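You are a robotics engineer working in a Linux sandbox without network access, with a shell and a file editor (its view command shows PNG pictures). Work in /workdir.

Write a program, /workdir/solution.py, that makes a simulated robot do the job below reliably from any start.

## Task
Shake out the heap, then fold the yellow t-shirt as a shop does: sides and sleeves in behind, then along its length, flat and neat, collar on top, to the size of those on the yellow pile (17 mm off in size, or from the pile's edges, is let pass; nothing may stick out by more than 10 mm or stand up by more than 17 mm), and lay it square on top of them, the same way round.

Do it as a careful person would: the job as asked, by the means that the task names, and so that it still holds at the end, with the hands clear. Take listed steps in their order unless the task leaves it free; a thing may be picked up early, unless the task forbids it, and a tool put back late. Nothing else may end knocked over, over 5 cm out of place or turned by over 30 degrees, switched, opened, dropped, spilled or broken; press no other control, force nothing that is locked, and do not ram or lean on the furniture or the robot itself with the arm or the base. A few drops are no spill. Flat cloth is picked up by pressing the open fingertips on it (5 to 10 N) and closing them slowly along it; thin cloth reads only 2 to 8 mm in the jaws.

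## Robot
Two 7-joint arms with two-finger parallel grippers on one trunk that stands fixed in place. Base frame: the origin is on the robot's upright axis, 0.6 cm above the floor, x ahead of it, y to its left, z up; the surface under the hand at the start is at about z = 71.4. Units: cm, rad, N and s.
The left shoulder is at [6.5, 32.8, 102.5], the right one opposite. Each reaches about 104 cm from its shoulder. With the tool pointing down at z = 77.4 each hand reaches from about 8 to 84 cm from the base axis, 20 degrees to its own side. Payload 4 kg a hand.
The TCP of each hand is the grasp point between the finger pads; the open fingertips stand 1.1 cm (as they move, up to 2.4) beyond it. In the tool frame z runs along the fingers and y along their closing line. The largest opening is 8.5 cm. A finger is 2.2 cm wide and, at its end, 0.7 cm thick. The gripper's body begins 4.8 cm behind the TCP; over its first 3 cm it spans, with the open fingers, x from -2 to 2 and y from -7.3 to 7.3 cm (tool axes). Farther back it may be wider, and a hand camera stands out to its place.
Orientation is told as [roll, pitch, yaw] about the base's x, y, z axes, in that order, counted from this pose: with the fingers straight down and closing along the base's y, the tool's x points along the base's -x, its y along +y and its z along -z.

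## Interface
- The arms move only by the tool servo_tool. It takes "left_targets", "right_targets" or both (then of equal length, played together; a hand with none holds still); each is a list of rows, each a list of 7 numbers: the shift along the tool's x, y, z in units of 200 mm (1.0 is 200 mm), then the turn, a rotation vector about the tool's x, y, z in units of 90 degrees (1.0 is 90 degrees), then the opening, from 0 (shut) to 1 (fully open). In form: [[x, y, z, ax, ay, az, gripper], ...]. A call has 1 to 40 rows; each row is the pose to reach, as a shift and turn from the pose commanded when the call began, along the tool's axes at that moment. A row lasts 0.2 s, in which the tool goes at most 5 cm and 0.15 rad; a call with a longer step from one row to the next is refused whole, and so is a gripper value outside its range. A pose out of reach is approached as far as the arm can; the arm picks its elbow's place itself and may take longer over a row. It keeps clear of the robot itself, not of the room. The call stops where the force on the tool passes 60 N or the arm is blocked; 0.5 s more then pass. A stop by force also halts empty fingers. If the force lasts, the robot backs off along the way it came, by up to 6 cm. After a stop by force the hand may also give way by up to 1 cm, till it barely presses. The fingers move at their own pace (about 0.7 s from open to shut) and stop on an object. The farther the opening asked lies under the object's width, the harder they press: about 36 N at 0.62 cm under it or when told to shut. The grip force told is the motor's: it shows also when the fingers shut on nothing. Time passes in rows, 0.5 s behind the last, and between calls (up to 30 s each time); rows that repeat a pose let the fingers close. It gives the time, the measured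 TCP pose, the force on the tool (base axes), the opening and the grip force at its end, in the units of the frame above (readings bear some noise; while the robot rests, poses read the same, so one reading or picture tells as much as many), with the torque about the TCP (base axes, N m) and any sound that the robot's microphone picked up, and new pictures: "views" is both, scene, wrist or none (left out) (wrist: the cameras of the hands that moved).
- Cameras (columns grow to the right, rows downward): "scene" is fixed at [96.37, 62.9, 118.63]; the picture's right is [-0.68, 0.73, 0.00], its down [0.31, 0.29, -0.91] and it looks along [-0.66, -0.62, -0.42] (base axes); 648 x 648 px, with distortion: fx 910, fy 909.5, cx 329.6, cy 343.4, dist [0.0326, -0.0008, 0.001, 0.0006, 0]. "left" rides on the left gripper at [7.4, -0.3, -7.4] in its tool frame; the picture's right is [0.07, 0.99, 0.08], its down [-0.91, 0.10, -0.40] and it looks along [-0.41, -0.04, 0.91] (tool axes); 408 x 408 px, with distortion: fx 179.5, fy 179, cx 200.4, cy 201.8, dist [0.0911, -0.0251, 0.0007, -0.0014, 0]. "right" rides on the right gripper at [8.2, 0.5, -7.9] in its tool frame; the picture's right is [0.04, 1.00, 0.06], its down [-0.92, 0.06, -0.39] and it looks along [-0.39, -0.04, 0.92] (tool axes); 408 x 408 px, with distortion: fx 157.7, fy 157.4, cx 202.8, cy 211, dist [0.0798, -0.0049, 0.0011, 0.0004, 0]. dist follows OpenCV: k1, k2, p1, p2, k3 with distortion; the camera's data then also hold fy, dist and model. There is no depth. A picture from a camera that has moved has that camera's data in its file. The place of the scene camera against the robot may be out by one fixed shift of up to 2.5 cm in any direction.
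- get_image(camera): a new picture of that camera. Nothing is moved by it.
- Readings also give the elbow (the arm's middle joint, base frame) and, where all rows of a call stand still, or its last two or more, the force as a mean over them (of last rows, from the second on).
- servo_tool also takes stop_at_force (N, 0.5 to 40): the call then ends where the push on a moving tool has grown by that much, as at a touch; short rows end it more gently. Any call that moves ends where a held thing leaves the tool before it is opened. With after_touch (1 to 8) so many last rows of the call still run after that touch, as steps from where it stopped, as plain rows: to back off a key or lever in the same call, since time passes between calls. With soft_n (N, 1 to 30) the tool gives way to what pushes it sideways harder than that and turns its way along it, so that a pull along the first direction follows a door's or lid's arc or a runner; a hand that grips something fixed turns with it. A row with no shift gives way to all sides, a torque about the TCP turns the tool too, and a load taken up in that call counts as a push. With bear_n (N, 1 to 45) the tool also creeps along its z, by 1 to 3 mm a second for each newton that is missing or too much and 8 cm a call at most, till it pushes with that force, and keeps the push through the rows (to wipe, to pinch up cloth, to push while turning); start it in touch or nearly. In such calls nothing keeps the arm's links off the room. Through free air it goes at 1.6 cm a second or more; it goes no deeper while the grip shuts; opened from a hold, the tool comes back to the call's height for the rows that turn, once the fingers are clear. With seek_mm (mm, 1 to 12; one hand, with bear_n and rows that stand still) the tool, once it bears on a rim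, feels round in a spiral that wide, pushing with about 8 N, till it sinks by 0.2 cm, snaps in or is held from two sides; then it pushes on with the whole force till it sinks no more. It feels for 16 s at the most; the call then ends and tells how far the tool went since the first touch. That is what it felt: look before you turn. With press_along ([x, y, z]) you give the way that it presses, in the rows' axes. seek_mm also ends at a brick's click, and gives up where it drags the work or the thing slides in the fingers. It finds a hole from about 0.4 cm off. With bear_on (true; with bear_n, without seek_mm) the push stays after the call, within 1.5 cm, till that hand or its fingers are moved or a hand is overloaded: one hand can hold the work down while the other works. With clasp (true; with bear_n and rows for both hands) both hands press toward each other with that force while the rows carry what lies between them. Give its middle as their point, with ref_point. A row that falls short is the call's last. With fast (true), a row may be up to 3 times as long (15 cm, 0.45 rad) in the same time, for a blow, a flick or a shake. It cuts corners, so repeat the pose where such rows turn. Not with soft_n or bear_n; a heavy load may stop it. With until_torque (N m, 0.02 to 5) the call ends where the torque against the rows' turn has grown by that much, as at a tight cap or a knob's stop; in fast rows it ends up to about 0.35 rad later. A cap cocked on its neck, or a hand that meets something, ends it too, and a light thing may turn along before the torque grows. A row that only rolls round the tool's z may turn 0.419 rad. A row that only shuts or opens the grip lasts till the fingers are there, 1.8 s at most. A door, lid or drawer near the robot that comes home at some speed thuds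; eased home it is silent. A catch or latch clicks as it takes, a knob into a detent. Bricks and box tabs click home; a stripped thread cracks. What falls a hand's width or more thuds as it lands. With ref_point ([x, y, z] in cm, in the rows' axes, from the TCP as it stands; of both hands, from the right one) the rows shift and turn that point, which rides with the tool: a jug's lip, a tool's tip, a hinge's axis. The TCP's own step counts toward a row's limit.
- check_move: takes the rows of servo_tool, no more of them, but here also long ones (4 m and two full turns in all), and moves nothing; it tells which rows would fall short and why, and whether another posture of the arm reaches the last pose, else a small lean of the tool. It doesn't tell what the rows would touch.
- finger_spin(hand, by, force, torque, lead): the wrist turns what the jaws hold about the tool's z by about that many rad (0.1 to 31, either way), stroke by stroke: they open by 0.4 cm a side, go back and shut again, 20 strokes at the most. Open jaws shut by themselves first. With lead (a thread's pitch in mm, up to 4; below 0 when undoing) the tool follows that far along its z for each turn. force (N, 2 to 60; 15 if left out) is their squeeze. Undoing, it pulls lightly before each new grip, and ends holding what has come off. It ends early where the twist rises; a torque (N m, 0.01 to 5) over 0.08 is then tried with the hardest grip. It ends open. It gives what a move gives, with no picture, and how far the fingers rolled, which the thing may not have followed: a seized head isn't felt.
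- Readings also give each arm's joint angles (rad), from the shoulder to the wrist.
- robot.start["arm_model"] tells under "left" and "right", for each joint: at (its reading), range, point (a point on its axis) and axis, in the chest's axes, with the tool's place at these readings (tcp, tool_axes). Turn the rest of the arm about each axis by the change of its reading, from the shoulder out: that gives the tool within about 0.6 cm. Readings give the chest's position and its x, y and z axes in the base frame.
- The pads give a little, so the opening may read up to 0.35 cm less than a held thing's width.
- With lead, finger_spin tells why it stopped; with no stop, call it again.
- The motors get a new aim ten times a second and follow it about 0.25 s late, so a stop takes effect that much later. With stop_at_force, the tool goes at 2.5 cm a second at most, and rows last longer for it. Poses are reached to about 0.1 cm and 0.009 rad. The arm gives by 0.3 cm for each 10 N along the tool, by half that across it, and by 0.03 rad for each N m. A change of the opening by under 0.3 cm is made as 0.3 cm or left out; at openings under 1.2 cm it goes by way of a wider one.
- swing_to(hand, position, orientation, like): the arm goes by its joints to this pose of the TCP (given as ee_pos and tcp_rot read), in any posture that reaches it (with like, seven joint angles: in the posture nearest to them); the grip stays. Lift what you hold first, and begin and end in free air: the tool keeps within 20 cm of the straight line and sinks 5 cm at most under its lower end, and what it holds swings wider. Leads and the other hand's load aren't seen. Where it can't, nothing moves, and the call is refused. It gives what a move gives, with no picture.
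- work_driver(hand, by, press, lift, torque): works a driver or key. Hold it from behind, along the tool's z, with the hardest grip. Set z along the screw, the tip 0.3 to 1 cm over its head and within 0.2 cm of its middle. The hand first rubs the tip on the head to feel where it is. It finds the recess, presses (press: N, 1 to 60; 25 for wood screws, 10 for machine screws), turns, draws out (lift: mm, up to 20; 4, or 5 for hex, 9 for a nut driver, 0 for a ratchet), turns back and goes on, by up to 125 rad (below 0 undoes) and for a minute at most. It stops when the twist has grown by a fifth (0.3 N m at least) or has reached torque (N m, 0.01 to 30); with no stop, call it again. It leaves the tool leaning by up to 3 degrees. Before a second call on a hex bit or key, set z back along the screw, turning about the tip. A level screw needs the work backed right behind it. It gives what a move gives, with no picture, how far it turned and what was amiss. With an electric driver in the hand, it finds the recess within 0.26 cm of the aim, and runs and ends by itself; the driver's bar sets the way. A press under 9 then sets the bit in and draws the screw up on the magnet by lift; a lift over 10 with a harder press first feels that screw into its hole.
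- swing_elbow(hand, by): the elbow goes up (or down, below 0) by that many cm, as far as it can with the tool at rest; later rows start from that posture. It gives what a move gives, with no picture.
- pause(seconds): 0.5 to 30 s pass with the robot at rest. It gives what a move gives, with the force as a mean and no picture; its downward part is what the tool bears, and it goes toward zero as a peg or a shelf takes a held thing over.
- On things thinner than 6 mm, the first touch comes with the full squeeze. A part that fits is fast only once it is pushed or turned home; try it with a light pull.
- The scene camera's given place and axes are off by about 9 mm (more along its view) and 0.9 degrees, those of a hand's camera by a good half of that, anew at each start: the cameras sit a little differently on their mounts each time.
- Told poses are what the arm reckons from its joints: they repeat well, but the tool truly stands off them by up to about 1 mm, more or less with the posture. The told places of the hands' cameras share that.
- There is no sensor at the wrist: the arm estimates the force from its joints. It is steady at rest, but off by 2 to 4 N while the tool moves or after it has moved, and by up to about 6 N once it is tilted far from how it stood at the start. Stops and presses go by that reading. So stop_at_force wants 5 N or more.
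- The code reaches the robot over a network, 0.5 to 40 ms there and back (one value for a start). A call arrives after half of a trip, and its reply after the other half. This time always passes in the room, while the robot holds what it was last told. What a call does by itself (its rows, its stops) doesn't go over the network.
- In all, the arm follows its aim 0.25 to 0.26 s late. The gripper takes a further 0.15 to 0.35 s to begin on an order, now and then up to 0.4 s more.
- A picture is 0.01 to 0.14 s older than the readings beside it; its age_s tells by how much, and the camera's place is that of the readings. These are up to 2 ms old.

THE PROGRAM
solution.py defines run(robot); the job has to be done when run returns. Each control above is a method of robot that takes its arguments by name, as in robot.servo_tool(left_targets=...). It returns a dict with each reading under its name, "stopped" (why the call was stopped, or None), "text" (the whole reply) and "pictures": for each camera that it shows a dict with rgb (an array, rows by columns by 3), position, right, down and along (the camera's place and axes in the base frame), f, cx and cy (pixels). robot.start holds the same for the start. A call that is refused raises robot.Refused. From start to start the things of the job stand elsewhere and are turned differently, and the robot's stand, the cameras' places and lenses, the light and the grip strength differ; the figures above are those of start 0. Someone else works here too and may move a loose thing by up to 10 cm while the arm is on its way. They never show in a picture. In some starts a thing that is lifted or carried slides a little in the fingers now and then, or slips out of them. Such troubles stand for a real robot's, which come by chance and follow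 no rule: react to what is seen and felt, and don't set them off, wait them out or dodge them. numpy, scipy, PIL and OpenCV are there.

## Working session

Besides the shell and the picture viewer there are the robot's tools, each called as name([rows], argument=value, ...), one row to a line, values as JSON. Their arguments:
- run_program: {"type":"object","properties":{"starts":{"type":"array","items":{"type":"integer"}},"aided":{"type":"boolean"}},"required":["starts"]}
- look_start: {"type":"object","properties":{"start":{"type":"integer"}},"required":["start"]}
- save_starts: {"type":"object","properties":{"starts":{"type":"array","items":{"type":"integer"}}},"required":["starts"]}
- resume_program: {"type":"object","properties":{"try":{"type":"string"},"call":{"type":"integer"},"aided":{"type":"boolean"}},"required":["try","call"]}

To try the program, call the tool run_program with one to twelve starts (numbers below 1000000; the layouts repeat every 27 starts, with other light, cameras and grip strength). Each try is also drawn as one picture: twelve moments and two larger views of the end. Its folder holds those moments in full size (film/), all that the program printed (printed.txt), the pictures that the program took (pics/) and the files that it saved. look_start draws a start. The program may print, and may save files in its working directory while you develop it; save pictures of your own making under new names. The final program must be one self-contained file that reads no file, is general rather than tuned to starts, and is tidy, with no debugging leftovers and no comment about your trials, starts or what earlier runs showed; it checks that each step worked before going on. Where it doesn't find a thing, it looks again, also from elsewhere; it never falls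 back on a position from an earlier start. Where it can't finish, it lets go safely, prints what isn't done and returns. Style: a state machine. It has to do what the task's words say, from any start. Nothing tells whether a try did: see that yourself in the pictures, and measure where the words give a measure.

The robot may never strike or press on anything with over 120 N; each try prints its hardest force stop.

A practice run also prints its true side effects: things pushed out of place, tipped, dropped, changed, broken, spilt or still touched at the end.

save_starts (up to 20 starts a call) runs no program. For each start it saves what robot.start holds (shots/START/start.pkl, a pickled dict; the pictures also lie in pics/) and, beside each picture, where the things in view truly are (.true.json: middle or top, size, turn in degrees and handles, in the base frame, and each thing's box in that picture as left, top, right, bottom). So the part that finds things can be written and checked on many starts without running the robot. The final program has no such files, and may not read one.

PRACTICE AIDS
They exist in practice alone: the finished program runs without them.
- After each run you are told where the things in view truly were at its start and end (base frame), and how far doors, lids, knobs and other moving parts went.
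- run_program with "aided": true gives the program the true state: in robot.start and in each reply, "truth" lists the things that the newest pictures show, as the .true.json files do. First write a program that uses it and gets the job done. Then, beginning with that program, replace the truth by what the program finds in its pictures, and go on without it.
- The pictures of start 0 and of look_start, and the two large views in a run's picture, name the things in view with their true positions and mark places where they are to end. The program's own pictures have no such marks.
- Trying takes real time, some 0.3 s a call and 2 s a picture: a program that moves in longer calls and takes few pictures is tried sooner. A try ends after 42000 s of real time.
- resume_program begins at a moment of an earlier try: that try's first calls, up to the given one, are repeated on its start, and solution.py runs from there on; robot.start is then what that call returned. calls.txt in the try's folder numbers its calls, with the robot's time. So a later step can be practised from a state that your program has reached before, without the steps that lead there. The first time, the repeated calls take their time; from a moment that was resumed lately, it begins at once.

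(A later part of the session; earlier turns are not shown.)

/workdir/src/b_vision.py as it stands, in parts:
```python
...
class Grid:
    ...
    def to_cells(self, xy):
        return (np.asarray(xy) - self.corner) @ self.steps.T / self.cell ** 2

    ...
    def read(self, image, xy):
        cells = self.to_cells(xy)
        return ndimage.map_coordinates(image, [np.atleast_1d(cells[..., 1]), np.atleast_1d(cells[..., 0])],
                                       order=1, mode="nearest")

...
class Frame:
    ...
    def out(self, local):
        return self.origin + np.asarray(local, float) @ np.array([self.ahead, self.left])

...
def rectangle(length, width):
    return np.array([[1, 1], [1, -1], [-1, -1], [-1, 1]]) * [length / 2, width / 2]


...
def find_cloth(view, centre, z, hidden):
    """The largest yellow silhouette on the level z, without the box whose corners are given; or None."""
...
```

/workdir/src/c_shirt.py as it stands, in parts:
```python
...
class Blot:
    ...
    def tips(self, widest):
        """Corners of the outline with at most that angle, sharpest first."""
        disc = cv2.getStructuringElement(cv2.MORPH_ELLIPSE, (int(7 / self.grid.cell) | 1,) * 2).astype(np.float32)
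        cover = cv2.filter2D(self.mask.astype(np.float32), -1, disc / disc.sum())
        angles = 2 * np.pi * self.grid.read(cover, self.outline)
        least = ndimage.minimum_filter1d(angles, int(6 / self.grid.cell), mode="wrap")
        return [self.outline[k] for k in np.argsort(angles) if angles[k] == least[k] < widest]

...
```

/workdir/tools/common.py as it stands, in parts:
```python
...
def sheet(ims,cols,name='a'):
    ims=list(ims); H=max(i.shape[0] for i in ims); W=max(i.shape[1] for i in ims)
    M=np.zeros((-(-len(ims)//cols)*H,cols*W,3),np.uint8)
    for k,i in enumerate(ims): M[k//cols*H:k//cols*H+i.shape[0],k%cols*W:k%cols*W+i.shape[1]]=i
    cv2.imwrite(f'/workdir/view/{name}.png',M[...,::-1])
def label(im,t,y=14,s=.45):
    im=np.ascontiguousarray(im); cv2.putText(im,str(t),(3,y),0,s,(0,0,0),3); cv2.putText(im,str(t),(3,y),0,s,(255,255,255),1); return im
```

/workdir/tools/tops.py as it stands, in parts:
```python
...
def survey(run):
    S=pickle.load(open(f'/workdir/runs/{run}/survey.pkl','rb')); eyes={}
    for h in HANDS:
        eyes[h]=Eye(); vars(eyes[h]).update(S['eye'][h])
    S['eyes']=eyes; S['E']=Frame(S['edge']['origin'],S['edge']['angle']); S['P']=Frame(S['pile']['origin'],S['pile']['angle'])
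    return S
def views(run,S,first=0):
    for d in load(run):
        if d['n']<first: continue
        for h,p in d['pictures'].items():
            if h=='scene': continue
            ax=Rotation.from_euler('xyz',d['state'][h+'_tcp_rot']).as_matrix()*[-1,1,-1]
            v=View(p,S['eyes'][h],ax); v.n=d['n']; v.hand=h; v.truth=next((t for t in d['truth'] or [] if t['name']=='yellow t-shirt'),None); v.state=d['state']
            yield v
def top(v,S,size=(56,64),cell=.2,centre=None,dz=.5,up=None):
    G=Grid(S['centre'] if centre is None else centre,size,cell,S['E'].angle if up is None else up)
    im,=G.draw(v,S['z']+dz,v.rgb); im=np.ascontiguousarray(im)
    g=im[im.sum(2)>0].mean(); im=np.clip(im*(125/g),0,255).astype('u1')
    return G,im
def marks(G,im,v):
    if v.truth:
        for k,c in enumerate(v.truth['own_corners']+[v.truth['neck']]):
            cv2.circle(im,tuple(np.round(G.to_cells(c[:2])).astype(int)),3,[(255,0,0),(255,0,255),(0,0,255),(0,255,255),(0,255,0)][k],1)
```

```bash
cd /workdir && cat src/m_bench.py exp/dev.py exp/lib.py
```

```text
# ---------------------------------------------------------------- working at the table

PILE_HEIGHT = 3.7        # of the top shirt's print over the table, until both are measured
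SIDE = {"left": 1.0, "right": -1.0}


class Bench(Motion):
    """The robot at its table: what it has found there, and its basic acts."""

    def __init__(self, robot):
        super().__init__(robot)
        self.eye = {h: Eye() for h in HANDS}
        self.z = 71.8
        self.pile_z = self.z + PILE_HEIGHT
        self.pile = self.table = None
        self.centre = None

    # -- looking

    def picture(self, hand):
        return View(self.robot.get_image(camera=hand)["pictures"][hand], self.eye[hand], self.axes(hand))

    def parked(self, hand, busy):
        """Where a hand waits while the other works at the given place."""
        arm = self.arm[hand]
        bearing = SIDE[hand] * np.clip(SIDE[hand] * arm.bearing(busy) + 0.95, -0.2, 1.15)
        return pose(arm.shoulder[:2] + 42 * heading(bearing), self.z + 32, bearing, gap=self.at[hand][GAP])

    def travel(self, goals):
        """Takes empty hands to their goals, well over the things on the table."""
        safe = self.z + 16
        low = {h: self.raised(h, self.at[h], safe) for h in goals if self.at[h][Z] < safe - 1}
        over = {h: self.raised(h, p, max(p[Z], safe)) for h, p in goals.items()}
        stations = ([low] if low else []) + self.in_turn({**self.at, **low}, over)
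        if not self.go(*stations, step=9):
            for h, p in over.items():
                if np.abs(self.at[h] - p)[:GAP].max() > 0.5:
                    self.swing(h, p)

    def in_turn(self, start, goals):
        """Stations to the goals: both hands at once, or one after the other where that leaves more room."""
        def room(stations):
            least, now = 6.0, start
            for station in stations:
                goal = {**now, **station}
                for t in (0.25, 0.5, 0.75, 1.0):
                    least = min(least, self.clearance({h: now[h] + t * (goal[h] - now[h]) for h in HANDS}))
                now = goal
            return least

        singly = [{h: p} for h, p in goals.items()]
        return max([[goals], singly, singly[::-1]], key=room)

    def raised(self, hand, p, z):
        q = changed(p, z - p[Z])
        leant = self.arm[hand].leaning(q)
        return q if leant is None else leant

    def watch(self, hand, xy, z, distance, turn=0.0, aside=(0.0, 0.0), park=True):
        """A picture of a place from above, or None where the hand can't get there."""
        p = self.arm[hand].watching(np.r_[xy, z], distance, turn, aside)
        if p is None or p[Z] < self.z + 13:
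            return None
        goals = {hand: p, other(hand): self.parked(other(hand), xy)} if park else {hand: p}
        if self.clearance(goals) < 3:
            return None
        self.travel(goals)
        self.rest()
        return self.picture(hand)

    def nearer_hand(self, xy):
        return min(HANDS, key=lambda h: np.linalg.norm(self.arm[h].shoulder[:2] - xy))

    def look_round(self):
        """Finds the pile and the heap roughly."""
        for h in sorted(HANDS, key=lambda h: -SIDE[h] * self.at[h][Y]):
            self.swing(h, pose((42, 36 * SIDE[h]), self.z + 36, 0.0, gap=FULL_OPENING))
        views = []
        for hand, xy in (("left", (60, 20)), ("right", (60, -20)), ("right", (60, 10)), ("left", (60, -10)),
                         ("right", (48, -52)), ("left", (48, 52))):
            views.append(self.watch(hand, np.array(xy, float), self.z, 52))
            if views[-1] is None:
                views.pop()
                continue
            for spots in find_prints(views[-1], xy, 100, self.pile_z):
                self.pile = self.pile or Frame.matching(PRINT_SPOTS, spots)
            if self.pile and len(views) > 1:
                for view in views:
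                    learn_colours(view, self.pile, self.pile_z)
                self.centre = find_heap(views, self.pile, self.z)
                if self.centre is not None:
                    return
        raise Trouble("the heap and the pile weren't both found")

    def calibrate_cameras(self):
        """Looks at the pile's print from all sides, which fixes the cameras' mounts and the pile's place."""
        sightings = []
        for farther in (0, 5, -3):
            for hand in HANDS:
                for distance, turn, aside in ((30, 0, (0, 0)), (34, 1.2, (0, 0.3)), (42, 2.4, (0.1, -0.2)),
                                              (34, -1.2, (0, -0.3)), (29, -2.4, (0, 0))):
                    view = self.watch(hand, self.pile.origin, self.pile_z, distance + farther, turn, aside)
                    for spots in find_prints(view, self.pile.origin, 60, self.pile_z) if view else []:
                        self.pile = Frame.matching(PRINT_SPOTS, spots)
                        learn_colours(view, self.pile, self.pile_z)
                        sightings = [s for s in sightings if np.abs(s[1] - spots).max() < 4] + [(view, spots)]
            fit = calibrate(sightings, self.pile_z) if len(sightings) >= 6 else None
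            if fit:
                self.pile, self.pile_z = Frame.matching(PRINT_SPOTS, fit[0]), fit[1]
                self.z = self.pile_z - PILE_HEIGHT
                return
            sightings = sightings[-3:]
        raise Trouble("the pile couldn't be measured")

    def map_table(self):
        views = [self.watch(h, self.centre + 4 * unit(self.centre), self.z, 54) for h in HANDS[::-1]]
        views = [v for v in views if v]
        heap = find_heap(views, self.pile, self.z)
        if heap is None:
            raise Trouble("the heap wasn't found again")
        self.table = table = Table(views, heap, self.z)
        grid = table.grid
        reach = np.max([np.linalg.norm(grid.points - self.arm[h].shoulder[:2], axis=2) for h in HANDS], 0)
        merit = np.minimum(table.room, 23) - 0.1 * reach
        self.centre = grid.points.reshape(-1, 2)[np.argmax(merit)].astype(float)
        return heap

    def touch_table(self, heap):
        """Feels the table's height beside the heap."""
        grid = self.table.grid
        room = np.minimum(self.table.room, np.linalg.norm(grid.points - heap, axis=2) - 13)
        merit = np.minimum(room, 9) - 0.05 * np.linalg.norm(grid.points - 0.7 * self.centre, axis=2)
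        xy = grid.points.reshape(-1, 2)[np.argmax(merit)].astype(float)
        hand = self.nearer_hand(xy)
        p = self.raised(hand, pose(xy, 0, self.arm[hand].bearing(xy), gap=1.5), self.z + 1.0)
        self.travel({hand: p, other(hand): self.parked(other(hand), xy)})
        self.go({hand: changed(p, 2)}, {hand: p, "step": 0.7})
        self.play({hand: [p] * 10}, bear_n=9)
        felt = self.measured(hand)[Z] - self.tip_lift(p)
        if abs(felt - self.z) < 0.9:
            self.z = felt
        self.go({hand: changed(p, 6)})

    # -- handling cloth

    @staticmethod
    def tip_lift(p):
        """How high a pose lies over a surface when its fingertips just touch it."""
        lean = np.linalg.norm(p[LEAN_X:GAP])
        drawn_in = 5.69 - np.sqrt(5.715 ** 2 - (p[GAP] / 2 - 0.55) ** 2)
        return FINGER_HALF_WIDTH * np.sin(lean) - drawn_in * np.cos(lean)

    def pinch_poses(self, hand, xy, closing, gap=4.0, strict=1.0, z=None):
        """(cost, pose) of the ways to set both fingertips down round xy, closing about along `closing`."""
        arm, found = self.arm[hand], []
        bearing = arm.bearing(xy)
        for off in np.radians(np.arange(-75, 91, 15)):
            for side in (1, -1):
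                turn = wrap(angle_of(closing) + side * np.pi / 2 + off - bearing)
                for lean in np.arange(-0.9, 0.91, 0.15) if abs(turn) < 2.3 else []:
                    p = pose(xy, self.z if z is None else z, bearing + turn, lean * heading(bearing + turn), gap)
                    p[Z] += self.tip_lift(p)
                    if arm.reaches(p) and arm.reaches(changed(p, 3)):
                        found.append((strict * off ** 2 + lean ** 2 + 0.04 * turn ** 2, p))
        return sorted(found, key=lambda f: f[0])

    def moved(self, hand, p, move):
        """The pose after a shift and turn (x, y, z, yaw), leaning further if need be; or None."""
        q = self.arm[hand].leaning(p + np.r_[move, np.zeros(7 - len(move))])
        if q is None or np.linalg.norm(q[LEAN_X:GAP]) > 0.95 + 0.06 * (q[Z] - self.z):
            return None
        return q

    def pinch_pair(self, ways, moves=None):
        """The cheapest of each hand's ways that keep the arms apart through the moves: (cost, poses) or None."""
        options = {h: [] for h in HANDS}
        for h in HANDS:
            for cost, p in ways[h][:60]:
                path = [p] + [self.moved(h, p, m) for m in [(0, 0, 15)] + (moves[h] if moves else [])]
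                if all(q is not None for q in path):
                    options[h].append((cost, p, [self.arm[h].balls(q) for q in path]))
        pairs = sorted(((a, b) for a in options["left"] for b in options["right"]), key=lambda f: f[0][0] + f[1][0])
        for a, b in pairs:
            if all(room_between(*balls) > 2 for balls in zip(a[2], b[2])):
                return a[0] + b[0], {"left": a[1], "right": b[1]}
        return None

    def pinch(self, poses, press=7):
        """Presses the open fingertips on the cloth and shuts them along it; tells whether all hold cloth."""
        self.travel(poses)
        self.go({h: changed(p, 3) for h, p in poses.items()},
                {"step": 1.0, **{h: changed(p, 1.0) for h, p in poses.items()}})
        self.play({h: [changed(p, 0.8)] * 5 for h, p in poses.items()}, bear_n=press)
        self.play({h: [changed(self.at[h], gap=p[GAP] * share) for share in (0.65, 0.3, 0.0)]
                   for h, p in poses.items()})
        return self.holds(*poses)

    def holds(self, *hands):
        return all(self.opening(h) > 0.06 for h in hands)

    def let_go(self, *hands, gap=4.5):
        self.play({h: [changed(self.at[h], gap=gap)] for h in hands})

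    def carrying(self, hand, xy, z, yaw=None, lean=(0.0, 0.0)):
        """A pose in reach that holds cloth at that place."""
        arm = self.arm[hand]
        bearing = arm.bearing(xy)
        turn = 0.0 if yaw is None else np.clip(yaw - bearing, -2.5, 2.5)
        p = arm.leaning(pose(xy, z, bearing + turn, lean), 1.6)
        if p is None:
            raise Trouble("a place is out of reach")
        return p

    def carrying_pair(self, places, z, yaws):
        """Poses that hold cloth at two places, with the wrists spread as far as the arms need."""
        for spread in np.arange(0.0, 0.81, 0.05):
            poses = {h: self.carrying(h, places[h], z, yaws[h], spread * unit(places[other(h)] - places[h]))
                     for h in HANDS}
            if self.clearance(poses) > 2.5:
                return poses
        raise Trouble("the arms are in each other's way")

    def shake(self, *hands, by=9.0, times=2):
        self.play({h: [changed(self.at[h], dz) for dz in (-by, 0) * times + (0,)] for h in hands}, fast=True)

import time as _time, pickle as _pickle
np.set_printoptions(precision=2, suppress=True, linewidth=160)
import builtins as _b, traceback as _tb
_LOG=None
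def print(*a,**k):
    global _LOG
    if _LOG is None: _LOG=open('log.txt','w')
    k['file']=_LOG; k['flush']=True; _b.print(*a,**k)
class Spy:
    """development wrapper: logs calls and keeps pictures"""
    def __init__(s, robot):
        s._r=robot; s.start=robot.start; s.Refused=robot.Refused; s.n=0; s.t0=_time.time(); s.last=robot.start; s.truth=None
        if 'left_ee_pos' not in s.start:
            o=s.pause(seconds=.5); s.start={**s.start,**o}
        s._truth(s.start)
    def _truth(s,o):
        for t in o.get('truth') or []:
            if t['name']=='yellow t-shirt': s.truth=t; return t
    def __getattr__(s,name):
        f=getattr(s._r,name)
        def call(**kw):
            try: o=f(**kw)
            except s.Refused as e:
                print(f'   #{s.n}+ {name} REFUSED {e}',flush=True); raise
            s.n+=1
            extra={k:v for k,v in kw.items() if not k.endswith('targets') and k not in('like','orientation','position')}
            n=[k[0]+str(len(v)) for k,v in kw.items() if k.endswith('targets')]
            line=f"   #{s.n} {name} {' '.join(n)} {extra or ''} t={o.get('time','')} real={_time.time()-s.t0:.0f}"
            if 'left_ee_pos' in o:
                s.last=o
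                for h in HANDS:
                    if h+'_targets' in kw or kw.get('hand')==h or name=='pause':
                        line+=f" | {h[0]} {o[h+'_ee_pos']} F{o[h+'_contact_force']} o={o[h+'_opening']}"
            odd=[l for l in o['text'].split('\n') if not l.startswith(('time','left_','right_','chest','taken')) and 'joints allow' not in l]
            print(line,*[l[:230] for l in odd],flush=True)
            if o.get('pictures'):
                t=s._truth(o)
                if t: print('      truth',t['own_corners'],'neck',t['neck'],'open',t['lies_open'],'top',t['top_z'],{k:v for k,v in t.items() if k not in('name','centre','corners','top_z','own_corners','lies_open','neck','box')} or '')
                _pickle.dump({'pictures':o['pictures'],'truth':o.get('truth'),'state':{k:v for k,v in s.last.items() if k not in('pictures','truth')}},open(f'c{s.n:03d}.pkl','wb'))
            return o
        return call
def run(robot):
    try: main(robot)
    except Exception as e:
        print(_tb.format_exc()); _b.print('EXC',repr(e)[:150])
        if type(robot).__name__=='Mock': raise

import os as _os
def start_number():
    d=_os.getcwd(); return int(d.rsplit('start',1)[1]) if 'start' in d else int(_os.environ['START'])
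def restore(b,run):
    S=_pickle.load(open(f'/workdir/runs/{run}/survey.pkl','rb'))
    for h in HANDS: vars(b.eye[h]).update(S['eye'][h])
    b.z,b.pile_z,b.centre=S['z'],S['pile_z'],S['centre']; b.pile=Frame(S['pile']['origin'],S['pile']['angle'])
    t=b.table=object.__new__(Table); t.grid=Grid(S['heap'],(130,130),.5); t.top,t.room=S['top'],S['room']; t.free=t.room>0; t.edge=Frame(S['edge']['origin'],S['edge']['angle'])

def look(b,h=None,xy=None,d=48,dz=.3):
    xy=b.centre if xy is None else xy
    v=b.watch(h or b.nearer_hand(xy),xy,b.z,d,aside=(-.1,0)); G=Grid(b.centre,(80,80),.2)
    y,r=G.draw(v,b.z+dz,v.yellowness()*v.clear(),v.redness())
    side=np.concatenate([b.pile.out(rectangle(24.5,20.5))]*2); zz=np.r_[[b.z]*4,[b.pile_z]*4]
    sh=v.position[:2]+(side-v.position[:2])*((v.position[2]-b.z-dz)/(v.position[2]-zz))[:,None]
    y[G.fill(cv2.convexHull(sh.astype('f4'))[:,0])]=0
    p=G.patches(y>.55,30)[0]
    snap(b)
    return Blot(G,G.fill(G.outline(p)),r>.5)
def snap(b):
    if type(b.robot._r).__name__!='Mock': b.robot.get_image(camera='scene')
def _rake(b,a,e,gap=5):
    h=b.nearer_hand(e); p=b.pinch_poses(h,e if np.linalg.norm(e-b.arm[h].shoulder[:2])>np.linalg.norm(a-b.arm[h].shoulder[:2]) else a,across(e-a),gap=gap,strict=2)[0][1]
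    p=changed(p,.55,shift=a-p[:2]); q=changed(p,shift=e-a)
    b.travel({h:p,other(h):b.parked(other(h),b.centre)})
    b.go({h:changed(p,3)},{h:p,'step':1.5},{h:q,'step':2},{h:changed(q,4)})
def ways(b,pts,gap,strict=1,crease=None):
    best=None
    for order in (pts,pts[::-1]):
        mv=None
        if crease:
            T=[-2*crease.into(o[0])[0] for o in order]
            mv={h:[np.r_[crease.ahead*T[k]*s,T[k]*z+1] for s,z in((.2,.25),(.5,.35),(.8,.25),(1,0))] for k,h in enumerate(HANDS)}
        pr=b.pinch_pair({h:b.pinch_poses(h,*order[k],gap=gap,strict=strict) for k,h in enumerate(HANDS)},mv)
        if pr and (best is None or pr[0]<best[0]): best=pr
    print('WAYS',best); return best and best[1]
def one(b,xy,u,gap,strict=1):
    h=b.nearer_hand(b.centre); b.travel({other(h):b.parked(other(h),b.centre)}); return {h:b.pinch_poses(h,xy,u,gap=gap,strict=strict)[0][1]}
def fold(b,HANDS,crease,short=3.3,land=1.0,wipe=3.0,rise=.8):
    paths={}
    T={h:-2*crease.into(b.at[h][:2])[0]-short for h in HANDS}; n=int(max(T.values())/2.2)+4
    for h in HANDS:
        p=b.at[h]; paths[h]=[]
        for t in np.linspace(0,1,n+1)[1:]:
            s=.5*t+.25*(1-np.cos(np.pi*t))
            q=changed(p,np.sin(np.pi*t)*(rise*T[h]/2+.3)+land*t,shift=crease.ahead*T[h]*s)
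            paths[h].append(b.raised(h,q,q[Z]))
    st=[{h:paths[h][k] for h in HANDS} for k in range(n)]
    b.go(*st[:n//2]); snap(b); b.go(*st[n//2:]); snap(b)
    print('HOLD',b.holds(*HANDS))
    release(b,HANDS,crease.ahead,wipe)
def release(b,HANDS,way,wipe,gap=2.5):
    b.let_go(*HANDS,gap=gap)
    b.go({'step':1.0,**{h:b.raised(h,changed(b.at[h],shift=wipe*way),b.at[h][Z]) for h in HANDS}},{'step':2,**{h:b.raised(h,changed(b.at[h],shift=(wipe+1)*way),b.at[h][Z]+4) for h in HANDS}})
def profile(B,F,xs):
    o=F.into(B.outline); return [(x,round(float(o[abs(o[:,0]-x)<1,1].min()),1),round(float(o[abs(o[:,0]-x)<1,1].max()),1)) for x in xs if (abs(o[:,0]-x)<1).any()]

def on_edge(B,xy):
    i=np.argmin(np.linalg.norm(B.outline-xy,axis=1)); near=B.outline[np.linalg.norm(B.outline-B.outline[i],axis=1)<2]
    t=np.linalg.svd(near-near.mean(0))[2][0]; n=across(t)
    if B.inside(B.outline[i]+n)[0]<0: n=-n
    return B.outline[i],n
def survey(b):
    b.look_round(); b.calibrate_cameras(); heap=b.map_table(); b.touch_table(heap)
    E=b.table.edge; c=E.into(b.centre)
    print('centre',b.centre,c,'z',b.z,'pile',b.pile.origin,np.degrees(b.pile.angle),b.pile_z)
    _pickle.dump(dict(z=b.z,pile_z=b.pile_z,pile=vars(b.pile),centre=b.centre,eye={h:vars(e) for h,e in b.eye.items()},edge=vars(E),heap=heap,top=b.table.top,room=b.table.room),open('survey.pkl','wb'))
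    return heap
```

```bash
cd /workdir && cat exp/e4.py exp/e5.py exp/e6.py; cat tools/mock.py tools/t_cls.py tools/both.py tools/tops.py
```

```text
def cloth(b,v,G):
    y,=G.draw(v,b.z+.6,v.yellowness()*v.clear())
    side=np.concatenate([b.pile.out(rectangle(24.5,20.5))]*2); zz=np.r_[[b.z]*4,[b.pile_z]*4]
    sh=v.position[:2]+(side-v.position[:2])*((v.position[2]-b.z-.6)/(v.position[2]-zz))[:,None]
    y[G.fill(cv2.convexHull(sh.astype('f4'))[:,0])]=0
    p=G.patches(y>.55,30)[0]
    return G.outline(p)
def look(b,h=None,xy=None,park=True,d=48):
    xy=b.centre if xy is None else xy
    v=b.watch(h or b.nearer_hand(xy),xy,b.z,d,park=park,aside=(-.1,0))
    return cloth(b,v,Grid(b.centre,(80,80),.25))
def inset(ol,i,d=1.6):
    near=ol[np.linalg.norm(ol-ol[i],axis=1)<5]; u=unit(near.mean(0)-ol[i]); return ol[i]+d*u,u
def tail(b,h):
    E=b.table.edge; c=E.into(b.centre); s=SIDE[h]
    P=lambda u,z,v=c[0]-2: b.carrying(h,E.out((v,c[1]+s*u)),b.z+z)
    b.go({h:b.raised(h,b.at[h],b.z+22)},{h:P(-12,58)},step=9)
    b.shake(h)
    b.go({h:P(-14,50)},{h:P(23,17)},step=6)
def main(robot):
    rb=Spy(robot); b=Bench(rb)
    b.look_round(); b.calibrate_cameras(); heap=b.map_table(); b.touch_table(heap)
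    E=b.table.edge; c=E.into(b.centre)
    print('centre',b.centre,c,'z',b.z,'pile',b.pile.origin,np.degrees(b.pile.angle),b.pile_z)
    _pickle.dump(dict(z=b.z,pile_z=b.pile_z,pile=vars(b.pile),centre=b.centre,eye={h:vars(e) for h,e in b.eye.items()},edge=vars(E),heap=heap,top=b.table.top,room=b.table.room),open('survey.pkl','wb'))
    ol=look(b); h=b.nearer_hand(heap)
    xy,u=inset(ol,np.argmax(np.linalg.norm(ol-ol.mean(0),axis=1)))
    print('PINCH',b.pinch({h:b.pinch_poses(h,xy,u,strict=.3)[0][1]}))
    for it in range(2):
        tail(b,h); o=other(h)
        ol=look(b,o,E.out((c[0]-2,c[1]+SIDE[o]*8)),park=False,d=38)
        i=np.argmax(np.linalg.norm(ol-b.at[h][:2],axis=1)*(SIDE[o]*(ol-b.at[h][:2])@E.left>0)); xy,u=inset(ol,i)
        print('TAIL',ol[i],np.linalg.norm(np.array(rb.truth['own_corners'])[:,:2]-ol[i],axis=1))
        w=[p for _,p in b.pinch_poses(o,xy,u,strict=.3) if b.clearance({o:p})>2]
        print('PINCH',b.pinch({o:w[0]}))
        if it==0:
            b.let_go(h); b.go({h:b.parked(h,b.centre),o:b.raised(o,b.at[o],b.z+20)},step=9); h=o
    for it in range(4):
        d=b.at['left'][:3]-b.at['right'][:3]; w=np.linalg.norm(d); turn=wrap(angle_of(E.left)-angle_of(d)); yaw={h:b.at[h][YAW]+turn for h in HANDS}
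        mid=(b.at['left'][:2]+b.at['right'][:2])/2
        S=lambda v,z,w:{h:b.carrying(h,E.out((v,c[1]+SIDE[h]*w/2)),b.z+z,yaw[h]) for h in HANDS}
        st=[{h:b.raised(h,b.at[h],b.z+20) for h in HANDS}]
        for t in(.33,.66):
            st.append({h:b.carrying(h,mid+t*(E.out((6,c[1]))-mid)+SIDE[h]*(w/2-1)*heading(angle_of(d)+t*turn),b.z+20+28*t,b.at[h][YAW]+t*turn) for h in HANDS})
        w-=2
        b.go(*st,S(6,48,w),step=8)
        b.shake(*HANDS)
        T=lambda:(b.force('right')-b.force('left'))[:2]@E.left/2
        t0=T(); log=[(round(w,1),round(t0,1))]
        while w<52 and b.holds(*HANDS):
            w+=2; b.go(S(6,48,w)); log.append((round(w,1),round(T(),1),b.opening('left'),b.opening('right')))
            if T()>5: break
        print('STRETCH',' '.join(str(tuple(map(float,l))) for l in log))
        w-=2
        b.go(S(6,48,w)); b.shake(*HANDS)
        end=33 if w>44 else 42
        b.go(S(-6,44,w),S(-3,12,w),S(end-4,6,w),S(end,1.5,w),step=4.6,views='scene')
        b.let_go(*HANDS)
        ol=look(b); print('LAID',it,rb.truth)
        if it==3: break
        C=np.array(rb.truth['own_corners'])[:,:2]; D=np.linalg.norm(C[:,None]-ol,axis=2); I=D.argmin(1); print('exposed',D.min(1))
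        best=None
        for (i,j),pref in (((2,3),0 if it%2 else .5),((0,1),.3),((1,2),1.5),((0,3),1.5),((0,2),4),((1,3),4)):
            for a,e in((i,j),(j,i)):
                pts={'left':inset(ol,I[a]),'right':inset(ol,I[e])}
                tn=abs(wrap(angle_of(E.left)-angle_of(pts['left'][0]-pts['right'][0])))
                if tn>2.1: continue
                pr=b.pinch_pair({h:b.pinch_poses(h,*pts[h],strict=.5) for h in HANDS})
                if pr is None: continue
                cost=pref+.5*pr[0]+sum(max(0,x-1) for x in D.min(1)[[a,e]])
                if best is None or cost<best[0]: best=(cost,pr[1],(a,e))
        print('PAIR',best)
        print('PINCH',b.pinch(best[1]))

def look(b,h=None,xy=None,d=48,dz=.3):
    xy=b.centre if xy is None else xy
    v=b.watch(h or b.nearer_hand(xy),xy,b.z,d,aside=(-.1,0)); G=Grid(b.centre,(80,80),.2)
    y,r=G.draw(v,b.z+dz,v.yellowness()*v.clear(),v.redness())
    side=np.concatenate([b.pile.out(rectangle(24.5,20.5))]*2); zz=np.r_[[b.z]*4,[b.pile_z]*4]
    sh=v.position[:2]+(side-v.position[:2])*((v.position[2]-b.z-dz)/(v.position[2]-zz))[:,None]
    y[G.fill(cv2.convexHull(sh.astype('f4'))[:,0])]=0
    p=G.patches(y>.55,30)[0]
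    snap(b)
    return Blot(G,G.fill(G.outline(p)),r>.5)
def snap(b):
    if type(b.robot._r).__name__!='Mock': b.robot.get_image(camera='scene')
def rake(b,a,e,gap=5):
    h=b.nearer_hand(e); p=b.pinch_poses(h,e if np.linalg.norm(e-b.arm[h].shoulder[:2])>np.linalg.norm(a-b.arm[h].shoulder[:2]) else a,across(e-a),gap=gap,strict=2)[0][1]
    p=changed(p,.55,shift=a-p[:2]); q=changed(p,shift=e-a)
    b.travel({h:p,other(h):b.parked(other(h),b.centre)})
    b.go({h:changed(p,3)},{h:p,'step':1.5},{h:q,'step':2},{h:changed(q,4)})
def ways(b,pts,gap,strict=1,crease=None):
    best=None
    for order in (pts,pts[::-1]):
        mv=None
        if crease:
            T=[-2*crease.into(o[0])[0] for o in order]
            mv={h:[np.r_[crease.ahead*T[k]*s,T[k]*z+1] for s,z in((.2,.25),(.5,.35),(.8,.25),(1,0))] for k,h in enumerate(HANDS)}
        pr=b.pinch_pair({h:b.pinch_poses(h,*order[k],gap=gap,strict=strict) for k,h in enumerate(HANDS)},mv)
        if pr and (best is None or pr[0]<best[0]): best=pr
    print('WAYS',best); return best and best[1]
def one(b,xy,u,gap,strict=1):
    h=b.nearer_hand(b.centre); b.travel({other(h):b.parked(other(h),b.centre)}); return {h:b.pinch_poses(h,xy,u,gap=gap,strict=strict)[0][1]}
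def fold(b,HANDS,crease,short=3.3,land=1.0,wipe=3.0,rise=.8):
    paths={}
    T={h:-2*crease.into(b.at[h][:2])[0]-short for h in HANDS}; n=int(max(T.values())/2.2)+4
    for h in HANDS:
        p=b.at[h]; paths[h]=[]
        for t in np.linspace(0,1,n+1)[1:]:
            s=.5*t+.25*(1-np.cos(np.pi*t))
            q=changed(p,np.sin(np.pi*t)*(rise*T[h]/2+.3)+land*t,shift=crease.ahead*T[h]*s)
            paths[h].append(b.raised(h,q,q[Z]))
    st=[{h:paths[h][k] for h in HANDS} for k in range(n)]
    b.go(*st[:n//2]); snap(b); b.go(*st[n//2:]); snap(b)
    print('HOLD',b.holds(*HANDS))
    release(b,HANDS,crease.ahead,wipe)
def release(b,HANDS,way,wipe,gap=2.5):
    b.let_go(*HANDS,gap=gap)
    b.go({'step':1.0,**{h:b.raised(h,changed(b.at[h],shift=wipe*way),b.at[h][Z]) for h in HANDS}},{'step':2,**{h:b.raised(h,changed(b.at[h],shift=(wipe+1)*way),b.at[h][Z]+4) for h in HANDS}})
def profile(B,F,xs):
    o=F.into(B.outline); return [(x,round(float(o[abs(o[:,0]-x)<1,1].min()),1),round(float(o[abs(o[:,0]-x)<1,1].max()),1)) for x in xs if (abs(o[:,0]-x)<1).any()]
def main(robot):
    rb=Spy(robot); b=Bench(rb); restore(b,f'007_start{start_number()}')
    B=look(b); F=B.as_flat(); print('FLAT',F.origin,np.degrees(F.angle),B.agreement(RIM,F),B.red)
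    for m in (1,MIRROR):
        rake(b,F.out(m*np.array([33,12.5])),F.out(m*np.array([29.5,22])),gap=3.5)
        rake(b,F.out(m*np.array([10,9])),F.out(m*np.array([1,10])),gap=6)
    B=look(b); F=B.fit(RIM,F); print('FLAT',F.origin,np.degrees(F.angle),B.agreement(RIM,F),B.red)
    keep=np.ones(len(RIM),bool)
    for s in (1,-1):
        m=np.array([1,s]); g=3.0; cr=Frame(F.out((0,9.7*s)),angle_of(-s*F.left))
        pts=[(F.out(m*(HEM+[1.4,-.9])),F.left),(F.out(m*(SLEEVE+[-.3,-1.8])),F.left)]
        P=ways(b,pts,g,.6,cr) if s>0 else None
        if P:
            print('PINCH',b.pinch(P)); snap(b); fold(b,P,cr)
        else:
            for pt in pts:
                P=one(b,*pt,g); print('PINCH',b.pinch(P)); snap(b); fold(b,P,cr)
                if pt is pts[0]: look(b)
        B=look(b); keep&=s*RIM[:,1]<8; F=B.fit(RIM[keep],F); print('SIDE',F.origin,np.degrees(F.angle),B.agreement(RIM[keep],F),profile(B,F,(2,10,20,30,38)))
    _,lo,hi=profile(B,F,(2.5,))[0]
    P=ways(b,[(F.out((1.3,hi-2.6)),F.ahead),(F.out((1.3,lo+2.6)),F.ahead)],3.5,.5,Frame(F.out((21,0)),F.angle)) or one(b,F.out((1.2,(lo+hi)/2)),F.ahead,3,.3)
    print('PINCH',b.pinch(P)); snap(b)
    fold(b,P,Frame(F.out((21,0)),F.angle),land=1.8,rise=.75)
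    B=look(b,xy=F.out((30,0)),d=36,dz=1); o=F.into(B.outline); print('PACKET',o.min(0),o.max(0),profile(B,F,(24,28,32,36,39)))
    _,lo,hi=profile(B,F,(38,))[0]
    P=ways(b,[(F.out((40.2,hi-2.2)),F.ahead),(F.out((40.2,lo+2.2)),F.ahead)],5,2)
    print('PINCH',b.pinch(P)); snap(b)
    w=np.linalg.norm(P['left'][:2]-P['right'][:2]); A=Frame((P['left'][:2]+P['right'][:2])/2,F.angle+np.pi); turn=wrap(b.pile.angle-A.angle)
    S=lambda fr,x,z,t:b.carrying_pair({h:fr.out((x,SIDE[h]*w/2)) for h in HANDS},z,{h:P[h][YAW]+t*turn for h in HANDS})
    b.go(S(A,3,b.z+7,0),S(A,10,b.z+16,0),S(A,16,b.z+27,0),step=3); snap(b)
    b.go(S(b.pile,-12,b.z+28,1),step=3); snap(b)
    b.go(S(b.pile,-11,b.pile_z+18,1),S(b.pile,-3,b.pile_z+14,1),step=2); snap(b)
    b.go(S(b.pile,3.5,b.pile_z+7,1),S(b.pile,6,b.pile_z+1.8,1),step=2); snap(b)
    release(b,HANDS,b.pile.ahead,4,gap=3)
    b.watch('right',b.pile.origin,b.pile_z,32); snap(b)
def main(robot):
    rb=Spy(robot); b=Bench(rb); restore(b,f'007_start{start_number()}')
    E=b.table.edge; c=E.into(b.centre)
    B=look(b); F=B.as_flat(); print('FLAT',F.origin,np.degrees(F.angle),B.agreement(RIM,F),B.red)
    pts=[]
    for m in (MIRROR,1):
        e,n=on_edge(B,F.out(m*SHOULDER)); pts.append((e+.4*n,across(n)))
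    P=ways(b,pts,3.0,2); print('PINCH',b.pinch(P)); snap(b)
    d=P['left'][:2]-P['right'][:2]; w=np.linalg.norm(d)-2.7; turn=wrap(angle_of(E.left)-angle_of(d))
    S=lambda v,z:b.carrying_pair({h:E.out((v,c[1]-2.5+SIDE[h]*w/2)) for h in HANDS},b.z+z,{h:P[h][YAW]+turn for h in HANDS})
    b.go(S(10,15),S(20,32),S(28,46),step=7); snap(b)
    b.go(S(48,45),S(35,30)); snap(b)
    b.go(S(20,17),S(10,7)); snap(b)
    b.go(S(5,.9),step=2.5); snap(b)
    b.let_go(*HANDS,gap=3); snap(b)
    B=look(b); F=B.as_flat(); print('FLAT',F.origin,np.degrees(F.angle),B.agreement(RIM,F),B.red)
"""Kinematic stand-in for the robot with a flat drawn scene; only for finding slips in the code."""
import pickle,json,sys,os,runpy,numpy as np,cv2,time
from scipy.spatial.transform import Rotation as Rot
def hd(a): return np.array([np.cos(a),np.sin(a)])
def tf(o,a,P): return np.array(o[:2])+np.array(P,float)@np.array([hd(a),hd(a+np.pi/2)])
def rect(l,w): return np.array([[1,1],[1,-1],[-1,-1],[-1,1]])*[l/2,w/2]
HALF=[(0,0),(0,15.85),(25.8,15.85),(25,20.2),(32.6,24.5),(40,13.4),(43.5,5.2),(42.4,0)]
TEE=np.array(HALF+[(x,-y) for x,y in HALF[-2:0:-1]])-[21.5,0]
class Mock:
    class Refused(Exception): pass
    def __init__(s,start,S):
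        s.S=S; s.start=d=pickle.load(open(f'/workdir/shots/{start}/start.pkl','rb'))
        L=json.load(open('/workdir/tools/layouts.json'))[str(start%27)]; s.L=L; s.z=L['z']
        s.p={h:np.array(d[h+'_ee_pos']) for h in('left','right')}; s.R={h:Rot.from_euler('xyz',d[h+'_tcp_rot']).as_matrix()*[-1,1,-1] for h in s.p}; s.g={h:1. for h in s.p}
        s.t=0; s.arm={h:S['Arm'](d['arm_model'][h],np.array(d['chest position'])) for h in s.p}
        s.cloth=[tf(L['heap'],0,[hd(a)*(9+2*np.sin(3*a)) for a in np.arange(0,6.2,.3)])]; s.corners=s.cloth[0][:4]; s.face=None; s.on_release=None; s.rays={}; s.warn=[]
    def flat(s,o,a,face=False):
        s.cloth=[tf(o,a,TEE)]; s.corners=s.cloth[0][[1,-1,-4,4]]; s.face=(tf(o,a,[9,0]),a) if face else None
    def reply(s,**k):
        o=dict(stopped=None,text='',time=round(s.t,1),pictures={})
        d=s.p['left']-s.p['right']; T=max(0,np.linalg.norm(d)-40)*2*(s.g['left']+s.g['right']<.02)
        for h in s.p:
            o[h+'_ee_pos']=s.p[h].round(2).tolist(); o[h+'_tcp_rot']=Rot.from_matrix(s.R[h]*[-1,1,-1]).as_euler('xyz').round(3).tolist()
            o[h+'_contact_force']=((1 if h=='right' else -1)*T*d/np.linalg.norm(d)).round(1).tolist(); o[h+'_opening']=round(max(.3,s.g[h]*8.5),2); o[h+'_grasp_force']=0; o[h+'_joint angles']=[0]*7
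        return o
    def aspose(s,h):
        m=object.__new__(s.S['Motion']); m.reading=s.reply(); m.arm=s.arm; return m,m.measured(h)
    def servo_tool(s,**k):
        R={h:np.array(k[h+'_targets']) for h in s.p if h+'_targets' in k}; n={len(r) for r in R.values()}; assert len(n)==1 and 1<=min(n)<=40
        json.dumps(k); f=3 if k.get('fast') else 1; p0=dict(s.p); R0=dict(s.R)
        for i in range(min(n)):
            for h,r in R.items():
                p=p0[h]+R0[h]@r[i,:3]*20; Q=R0[h]@Rot.from_rotvec(r[i,3:6]*np.pi/2).as_matrix()
                if np.linalg.norm(p-s.p[h])>5*f or Rot.from_matrix(Q.T@s.R[h]).magnitude()>.15*f or not 0<=r[i,6]<=1: s.p=p0; s.R=R0; s.warn.append('REFUSED step'); raise s.Refused('step too long')
                if s.g[h]<.01 and r[i,6]>.1 and s.on_release: s.on_release(s,h)
                s.p[h],s.R[h],s.g[h]=p,Q,r[i,6]
            P={h:s.aspose(h)[1] for h in s.p}; m=s.aspose('left')[0]; m.at=P
            for h in R:
                q=s.arm[h].joints(P[h]); W=np.linalg.norm(s.p[h]-31*s.R[h][:,2]-s.arm[h].shoulder)
                if (q is None and not 25<W<73.3) or (q is not None and (np.abs(q)>s.arm[h].limits+.02).any()): s.warn.append(f'reach {h} t={s.t:.1f} {P[h].round(2)} {W:.1f} {q}')
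                if P[h][2]<s.z-1: s.warn.append(f'low {h} {P[h]}')
            if m.clearance(P)<0: s.warn.append(f'clash t={s.t:.1f} {m.clearance(P):.1f}')
            s.t+=.2
        if 'bear_n' in k:
            for h in R:
                P=s.aspose(h)[1]; dz=P[2]-s.S['Bench'].tip_lift(P)-s.z
                if dz<3: s.p[h]=s.p[h]-s.R[h][:,2]*dz/s.R[h][2,2]
        s.t+=.5; return s.reply()
    def swing_to(s,hand,position,orientation,like=None):
        s.p[hand]=np.array(position); s.R[hand]=Rot.from_euler('xyz',orientation).as_matrix()*[-1,1,-1]; s.t+=5; return s.reply()
    def pause(s,seconds): s.t+=seconds; return s.reply()
    def get_image(s,camera):
        h=camera; p=dict(s.start['pictures'][h]); R0=Rot.from_euler('xyz',s.start[h+'_tcp_rot']).as_matrix()*[-1,1,-1]; M=s.R[h]@R0.T
        p['position']=s.p[h]+M@(p['position']-s.start[h+'_ee_pos'])
        for a in('right','down','along'): p[a]=M@p[a]
        K=np.array([[p['f'],0,p['cx']],[0,p['fy'],p['cy']],[0,0,1]])
        if h not in s.rays: s.rays[h]=cv2.undistortPoints(np.indices((408,408))[::-1].reshape(2,-1).T[:,None].astype('f8').copy(),K,p['dist']).reshape(408,408,2)
        r=s.rays[h][...,:1]*p['right']+s.rays[h][...,1:]*p['down']+p['along']; L=s.L
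        im=np.zeros((408,408,3),'f4')+(150,110,90)
        def layer(z,shapes):
            T=np.zeros((1100,1600,4),'u1')
            for P,c in shapes: cv2.fillPoly(T,[np.round(((np.array(P)+[0,110])*7)[:,::-1]*8).astype('i4')],(*c,255),shift=3)
            X=p['position']+r*((z-p['position'][2])/np.minimum(r[...,2:],-1e-3))
            o=cv2.remap(cv2.blur(T,(3,3)),((X[...,1]+110)*7).astype('f4'),(X[...,0]*7).astype('f4'),cv2.INTER_LINEAR).astype('f4')
            im[:]=im*(1-o[...,3:]/255)+o[...,:3]
        C=lambda c,r:[np.array(c)+r*hd(a) for a in np.arange(0,6.28,.2)]
        def prt(o,a): return [(tf(o,a,P),c) for P,c in((rect(3.5,4.3)+(-.5,2.35),(190,50,40)),(rect(2.8,6.5)+(-3.7,-2),(190,50,40)),(C((-5,3),2.8),(50,45,40)),(C((-6.1,-3.6),1.9),(50,45,40)),(C((-5,3),1.3),(200,200,195)),(C((-6.1,-3.6),.75),(200,200,195)),(rect(2.1,2.7)+(-.5,2.35),(190,200,210)))]
        Y=(175,140,55); E=L['edge']
        layer(s.z,[(tf(E,E[2],rect(70,124)+(35,0)),(125,125,125)),(tf(L['tray'],E[2],rect(28.4,27.4)),(110,70,55)),(tf(L['tray'],E[2],rect(16,26)+(36,-24)),(220,190,180))])
        layer(s.z+.5,[(P,Y) for P in s.cloth]+(prt(*s.face) if s.face else []))
        pl=L['pile']; layer(s.z+3.7,[(tf(pl,pl[2],rect(21.4,18)),Y)]+prt(pl,pl[2]))
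        p['rgb']=np.clip(im+np.random.randn(408,408,3),0,255).astype('u1')
        c3=np.c_[s.corners,[s.z]*4].round(1).tolist()
        return dict(stopped=None,text='taken',pictures={h:p},truth=[dict(name='yellow t-shirt',own_corners=c3,neck=c3[0],lies_open=0,top_z=0,centre=c3[0])])
if __name__=='__main__':
    os.makedirs('/tmp/mock',exist_ok=True); os.chdir('/tmp/mock')
    for st in map(int,sys.argv[1:]):
        os.system('rm -f /tmp/mock/*')
        S=runpy.run_path('/workdir/solution.py'); m=Mock(st,S); t0=time.time()
        def rel(s,h):
            if s.g['left']+s.g['right']<.02:
                a=s.L['edge'][2]; s.flat((s.p['left']+s.p['right'])[:2]/2-19*hd(a),a+np.pi)
        m.on_release=rel; os.environ['START']=str(st)
        if os.environ.get('FLAT'):
            m.count=0
            def rel(s,h):
                if s.t>getattr(s,'tl',0)+2:
                    s.count+=1; s.tl=s.t; T=TEE.copy(); T[:,1]=np.clip(T[:,1],-9.2 if s.count>2 else -99,9.2)
                    if s.count>3: T[:,0]=np.maximum(T[:,0],0)
                    T[np.abs(TEE[:,1])==13.4,0]=np.where(np.abs(T[np.abs(TEE[:,1])==13.4,1])<10,20.2,18.5)
                    s.cloth=[tf(V['centre'],E[2]+np.pi,T)]
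            m.on_release=rel; E=m.L['edge']; V=pickle.load(open(f'/workdir/runs/007_start{st}/survey.pkl','rb')); m.flat(V['centre'],E[2]+np.pi)
            for h,y in(('left',36),('right',-36)): m.p[h],m.R[h]=S['tool_frame'](S['pose']((42,y),108,0))
        S['run'](m); print(st,'t=%.0f cpu=%.0f'%(m.t,time.time()-t0),len(m.warn),*m.warn[::max(1,len(m.warn)//4)][:5],sep='\n   ' if m.warn else ' ')
exec(open('/workdir/tools/tops.py').read())
ims=[]
for s in (0,3,5,8,9,12):
    run=f'007_start{s}'; S=survey(run); V=list(views(run,S))[-4:]
    for v in V:
        box=np.c_[np.tile(S['P'].out(rectangle(24.5,20.5)),(2,1)),[S['z']]*4+[S['pile_z']]*4]
        t=time.time(); B=find_cloth(v,S['centre'],S['z']+.3,box); a,H=B.hem(); F=B.as_flat(); F=B.fit(BODY_RIM,F)
        C=np.array(v.truth['own_corners'])[:,:2]
        T=B.tips(2.15)
        print(s,v.n,f'hem {a:.2f}',H and f'err {np.linalg.norm(H.origin-C[:2].mean(0)):.1f}',f'flat {B.agreement(BODY_RIM,F):.2f} area {B.area:.0f} ink {B.grid.area(B.inked):.1f}',B.inked.any() and H and H.into(B.grid.middle(B.inked)),'tips',[f'{np.linalg.norm(C-p,axis=1).argmin()}:{np.linalg.norm(C-p,axis=1).min():.0f}' for p in T],f'{time.time()-t:.1f}s')
exec(open('/workdir/tools/tops.py').read())
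run,sv=sys.argv[1:3]; S=survey(sv); lo,hi=map(int,sys.argv[3].split('-')) if len(sys.argv)>3 else (0,9999)
box=tuple(map(int,sys.argv[4].split(','))) if len(sys.argv)>4 else (0,230,480,648); ims={}
for v in views(run,S,lo):
    if v.n>hi: break
    G,im=top(v,S,size=(56,64),centre=S['centre']+1*S['E'].ahead if np.linalg.norm(v.position[:2]-S['P'].origin)>16 else S['P'].origin); marks(G,im,v); ims[v.n]=label(im,f'#{v.n} {v.truth and v.truth["lies_open"]} {v.truth and round(v.truth["top_z"]-S["z"],1)}')
for d in load(run):
    if 'scene' in d['pictures'] and lo<=d['n']<=hi: ims[d['n']]=label(np.clip(1.25*cv2.resize(d['pictures']['scene']['rgb'][box[1]:box[3],box[0]:box[2]],(320,280),interpolation=cv2.INTER_AREA),0,255).astype('u1'),d['n'])
sheet([ims[k] for k in sorted(ims)],4)
exec(open('/workdir/tools/common.py').read())
def survey(run):
    S=pickle.load(open(f'/workdir/runs/{run}/survey.pkl','rb')); eyes={}
    for h in HANDS:
        eyes[h]=Eye(); vars(eyes[h]).update(S['eye'][h])
    S['eyes']=eyes; S['E']=Frame(S['edge']['origin'],S['edge']['angle']); S['P']=Frame(S['pile']['origin'],S['pile']['angle'])
    return S
def views(run,S,first=0):
    for d in load(run):
        if d['n']<first: continue
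        for h,p in d['pictures'].items():
            if h=='scene': continue
            ax=Rotation.from_euler('xyz',d['state'][h+'_tcp_rot']).as_matrix()*[-1,1,-1]
            v=View(p,S['eyes'][h],ax); v.n=d['n']; v.hand=h; v.truth=next((t for t in d['truth'] or [] if t['name']=='yellow t-shirt'),None); v.state=d['state']
            yield v
def top(v,S,size=(56,64),cell=.2,centre=None,dz=.5,up=None):
    G=Grid(S['centre'] if centre is None else centre,size,cell,S['E'].angle if up is None else up)
    im,=G.draw(v,S['z']+dz,v.rgb); im=np.ascontiguousarray(im)
    g=im[im.sum(2)>0].mean(); im=np.clip(im*(125/g),0,255).astype('u1')
    return G,im
def marks(G,im,v):
    if v.truth:
        for k,c in enumerate(v.truth['own_corners']+[v.truth['neck']]):
            cv2.circle(im,tuple(np.round(G.to_cells(c[:2])).astype(int)),3,[(255,0,0),(255,0,255),(0,0,255),(0,255,255),(0,255,0)][k],1)
```

View /workdir/start0/pics/000_scene.png

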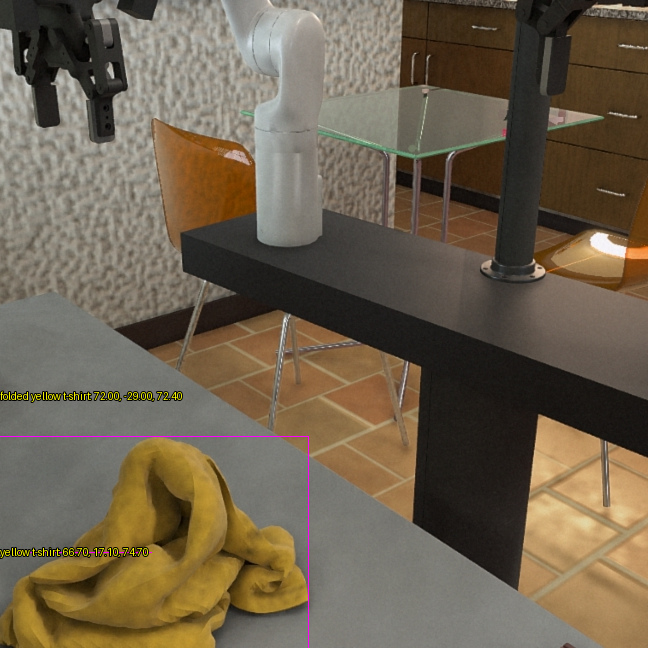

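```bash
cd /workdir && cat tools/common.py && cat > tools/t_cls2.py <<'EOF'
exec(open('/workdir/tools/tops.py').read())
ims=[]
for s in (0,3,5,8,9,12):
    run=f'007_start{s}'; S=survey(run); V=list(views(run,S))[-4:]
    for v in V:
        box=np.c_[np.tile(S['P'].out(rectangle(24.5,20.5)),(2,1)),[S['z']]*4+[S['pile_z']]*4]
        B=find_cloth(v,S['centre'],S['z']+.3,box)
        G,im=top(v,S,size=(64,76),cell=.25); marks(G,im,v)
        cv2.polylines(im,[np.round(G.to_cells(B.outline)).astype('i4')],True,(0,0,0),1)
        for p in B.tips(2.4): cv2.circle(im,tuple(np.round(G.to_cells(p)).astype(int)),2,(255,255,255),-1)
        ims.append(label(im,f'{s}#{v.n}'))
sheet(ims,4)
EOF
python3 tools/t_cls2.py
```

```text
import pickle,glob,sys,os,numpy as np,cv2,time
np.set_printoptions(precision=2,suppress=True,linewidth=170)
for f in sorted(glob.glob('/workdir/src/[a-y]_*.py')): exec(compile(open(f).read(),f,'exec'))
def load(run):
    out=[]
    for f in sorted(glob.glob(f'/workdir/runs/{run}/c*.pkl')):
        d=pickle.load(open(f,'rb')); d['n']=int(os.path.basename(f)[1:-4]); out.append(d)
    return out
def sheet(ims,cols,name='a'):
    ims=list(ims); H=max(i.shape[0] for i in ims); W=max(i.shape[1] for i in ims)
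    M=np.zeros((-(-len(ims)//cols)*H,cols*W,3),np.uint8)
    for k,i in enumerate(ims): M[k//cols*H:k//cols*H+i.shape[0],k%cols*W:k%cols*W+i.shape[1]]=i
    cv2.imwrite(f'/workdir/view/{name}.png',M[...,::-1])
def label(im,t,y=14,s=.45):
    im=np.ascontiguousarray(im); cv2.putText(im,str(t),(3,y),0,s,(0,0,0),3); cv2.putText(im,str(t),(3,y),0,s,(255,255,255),1); return im
```

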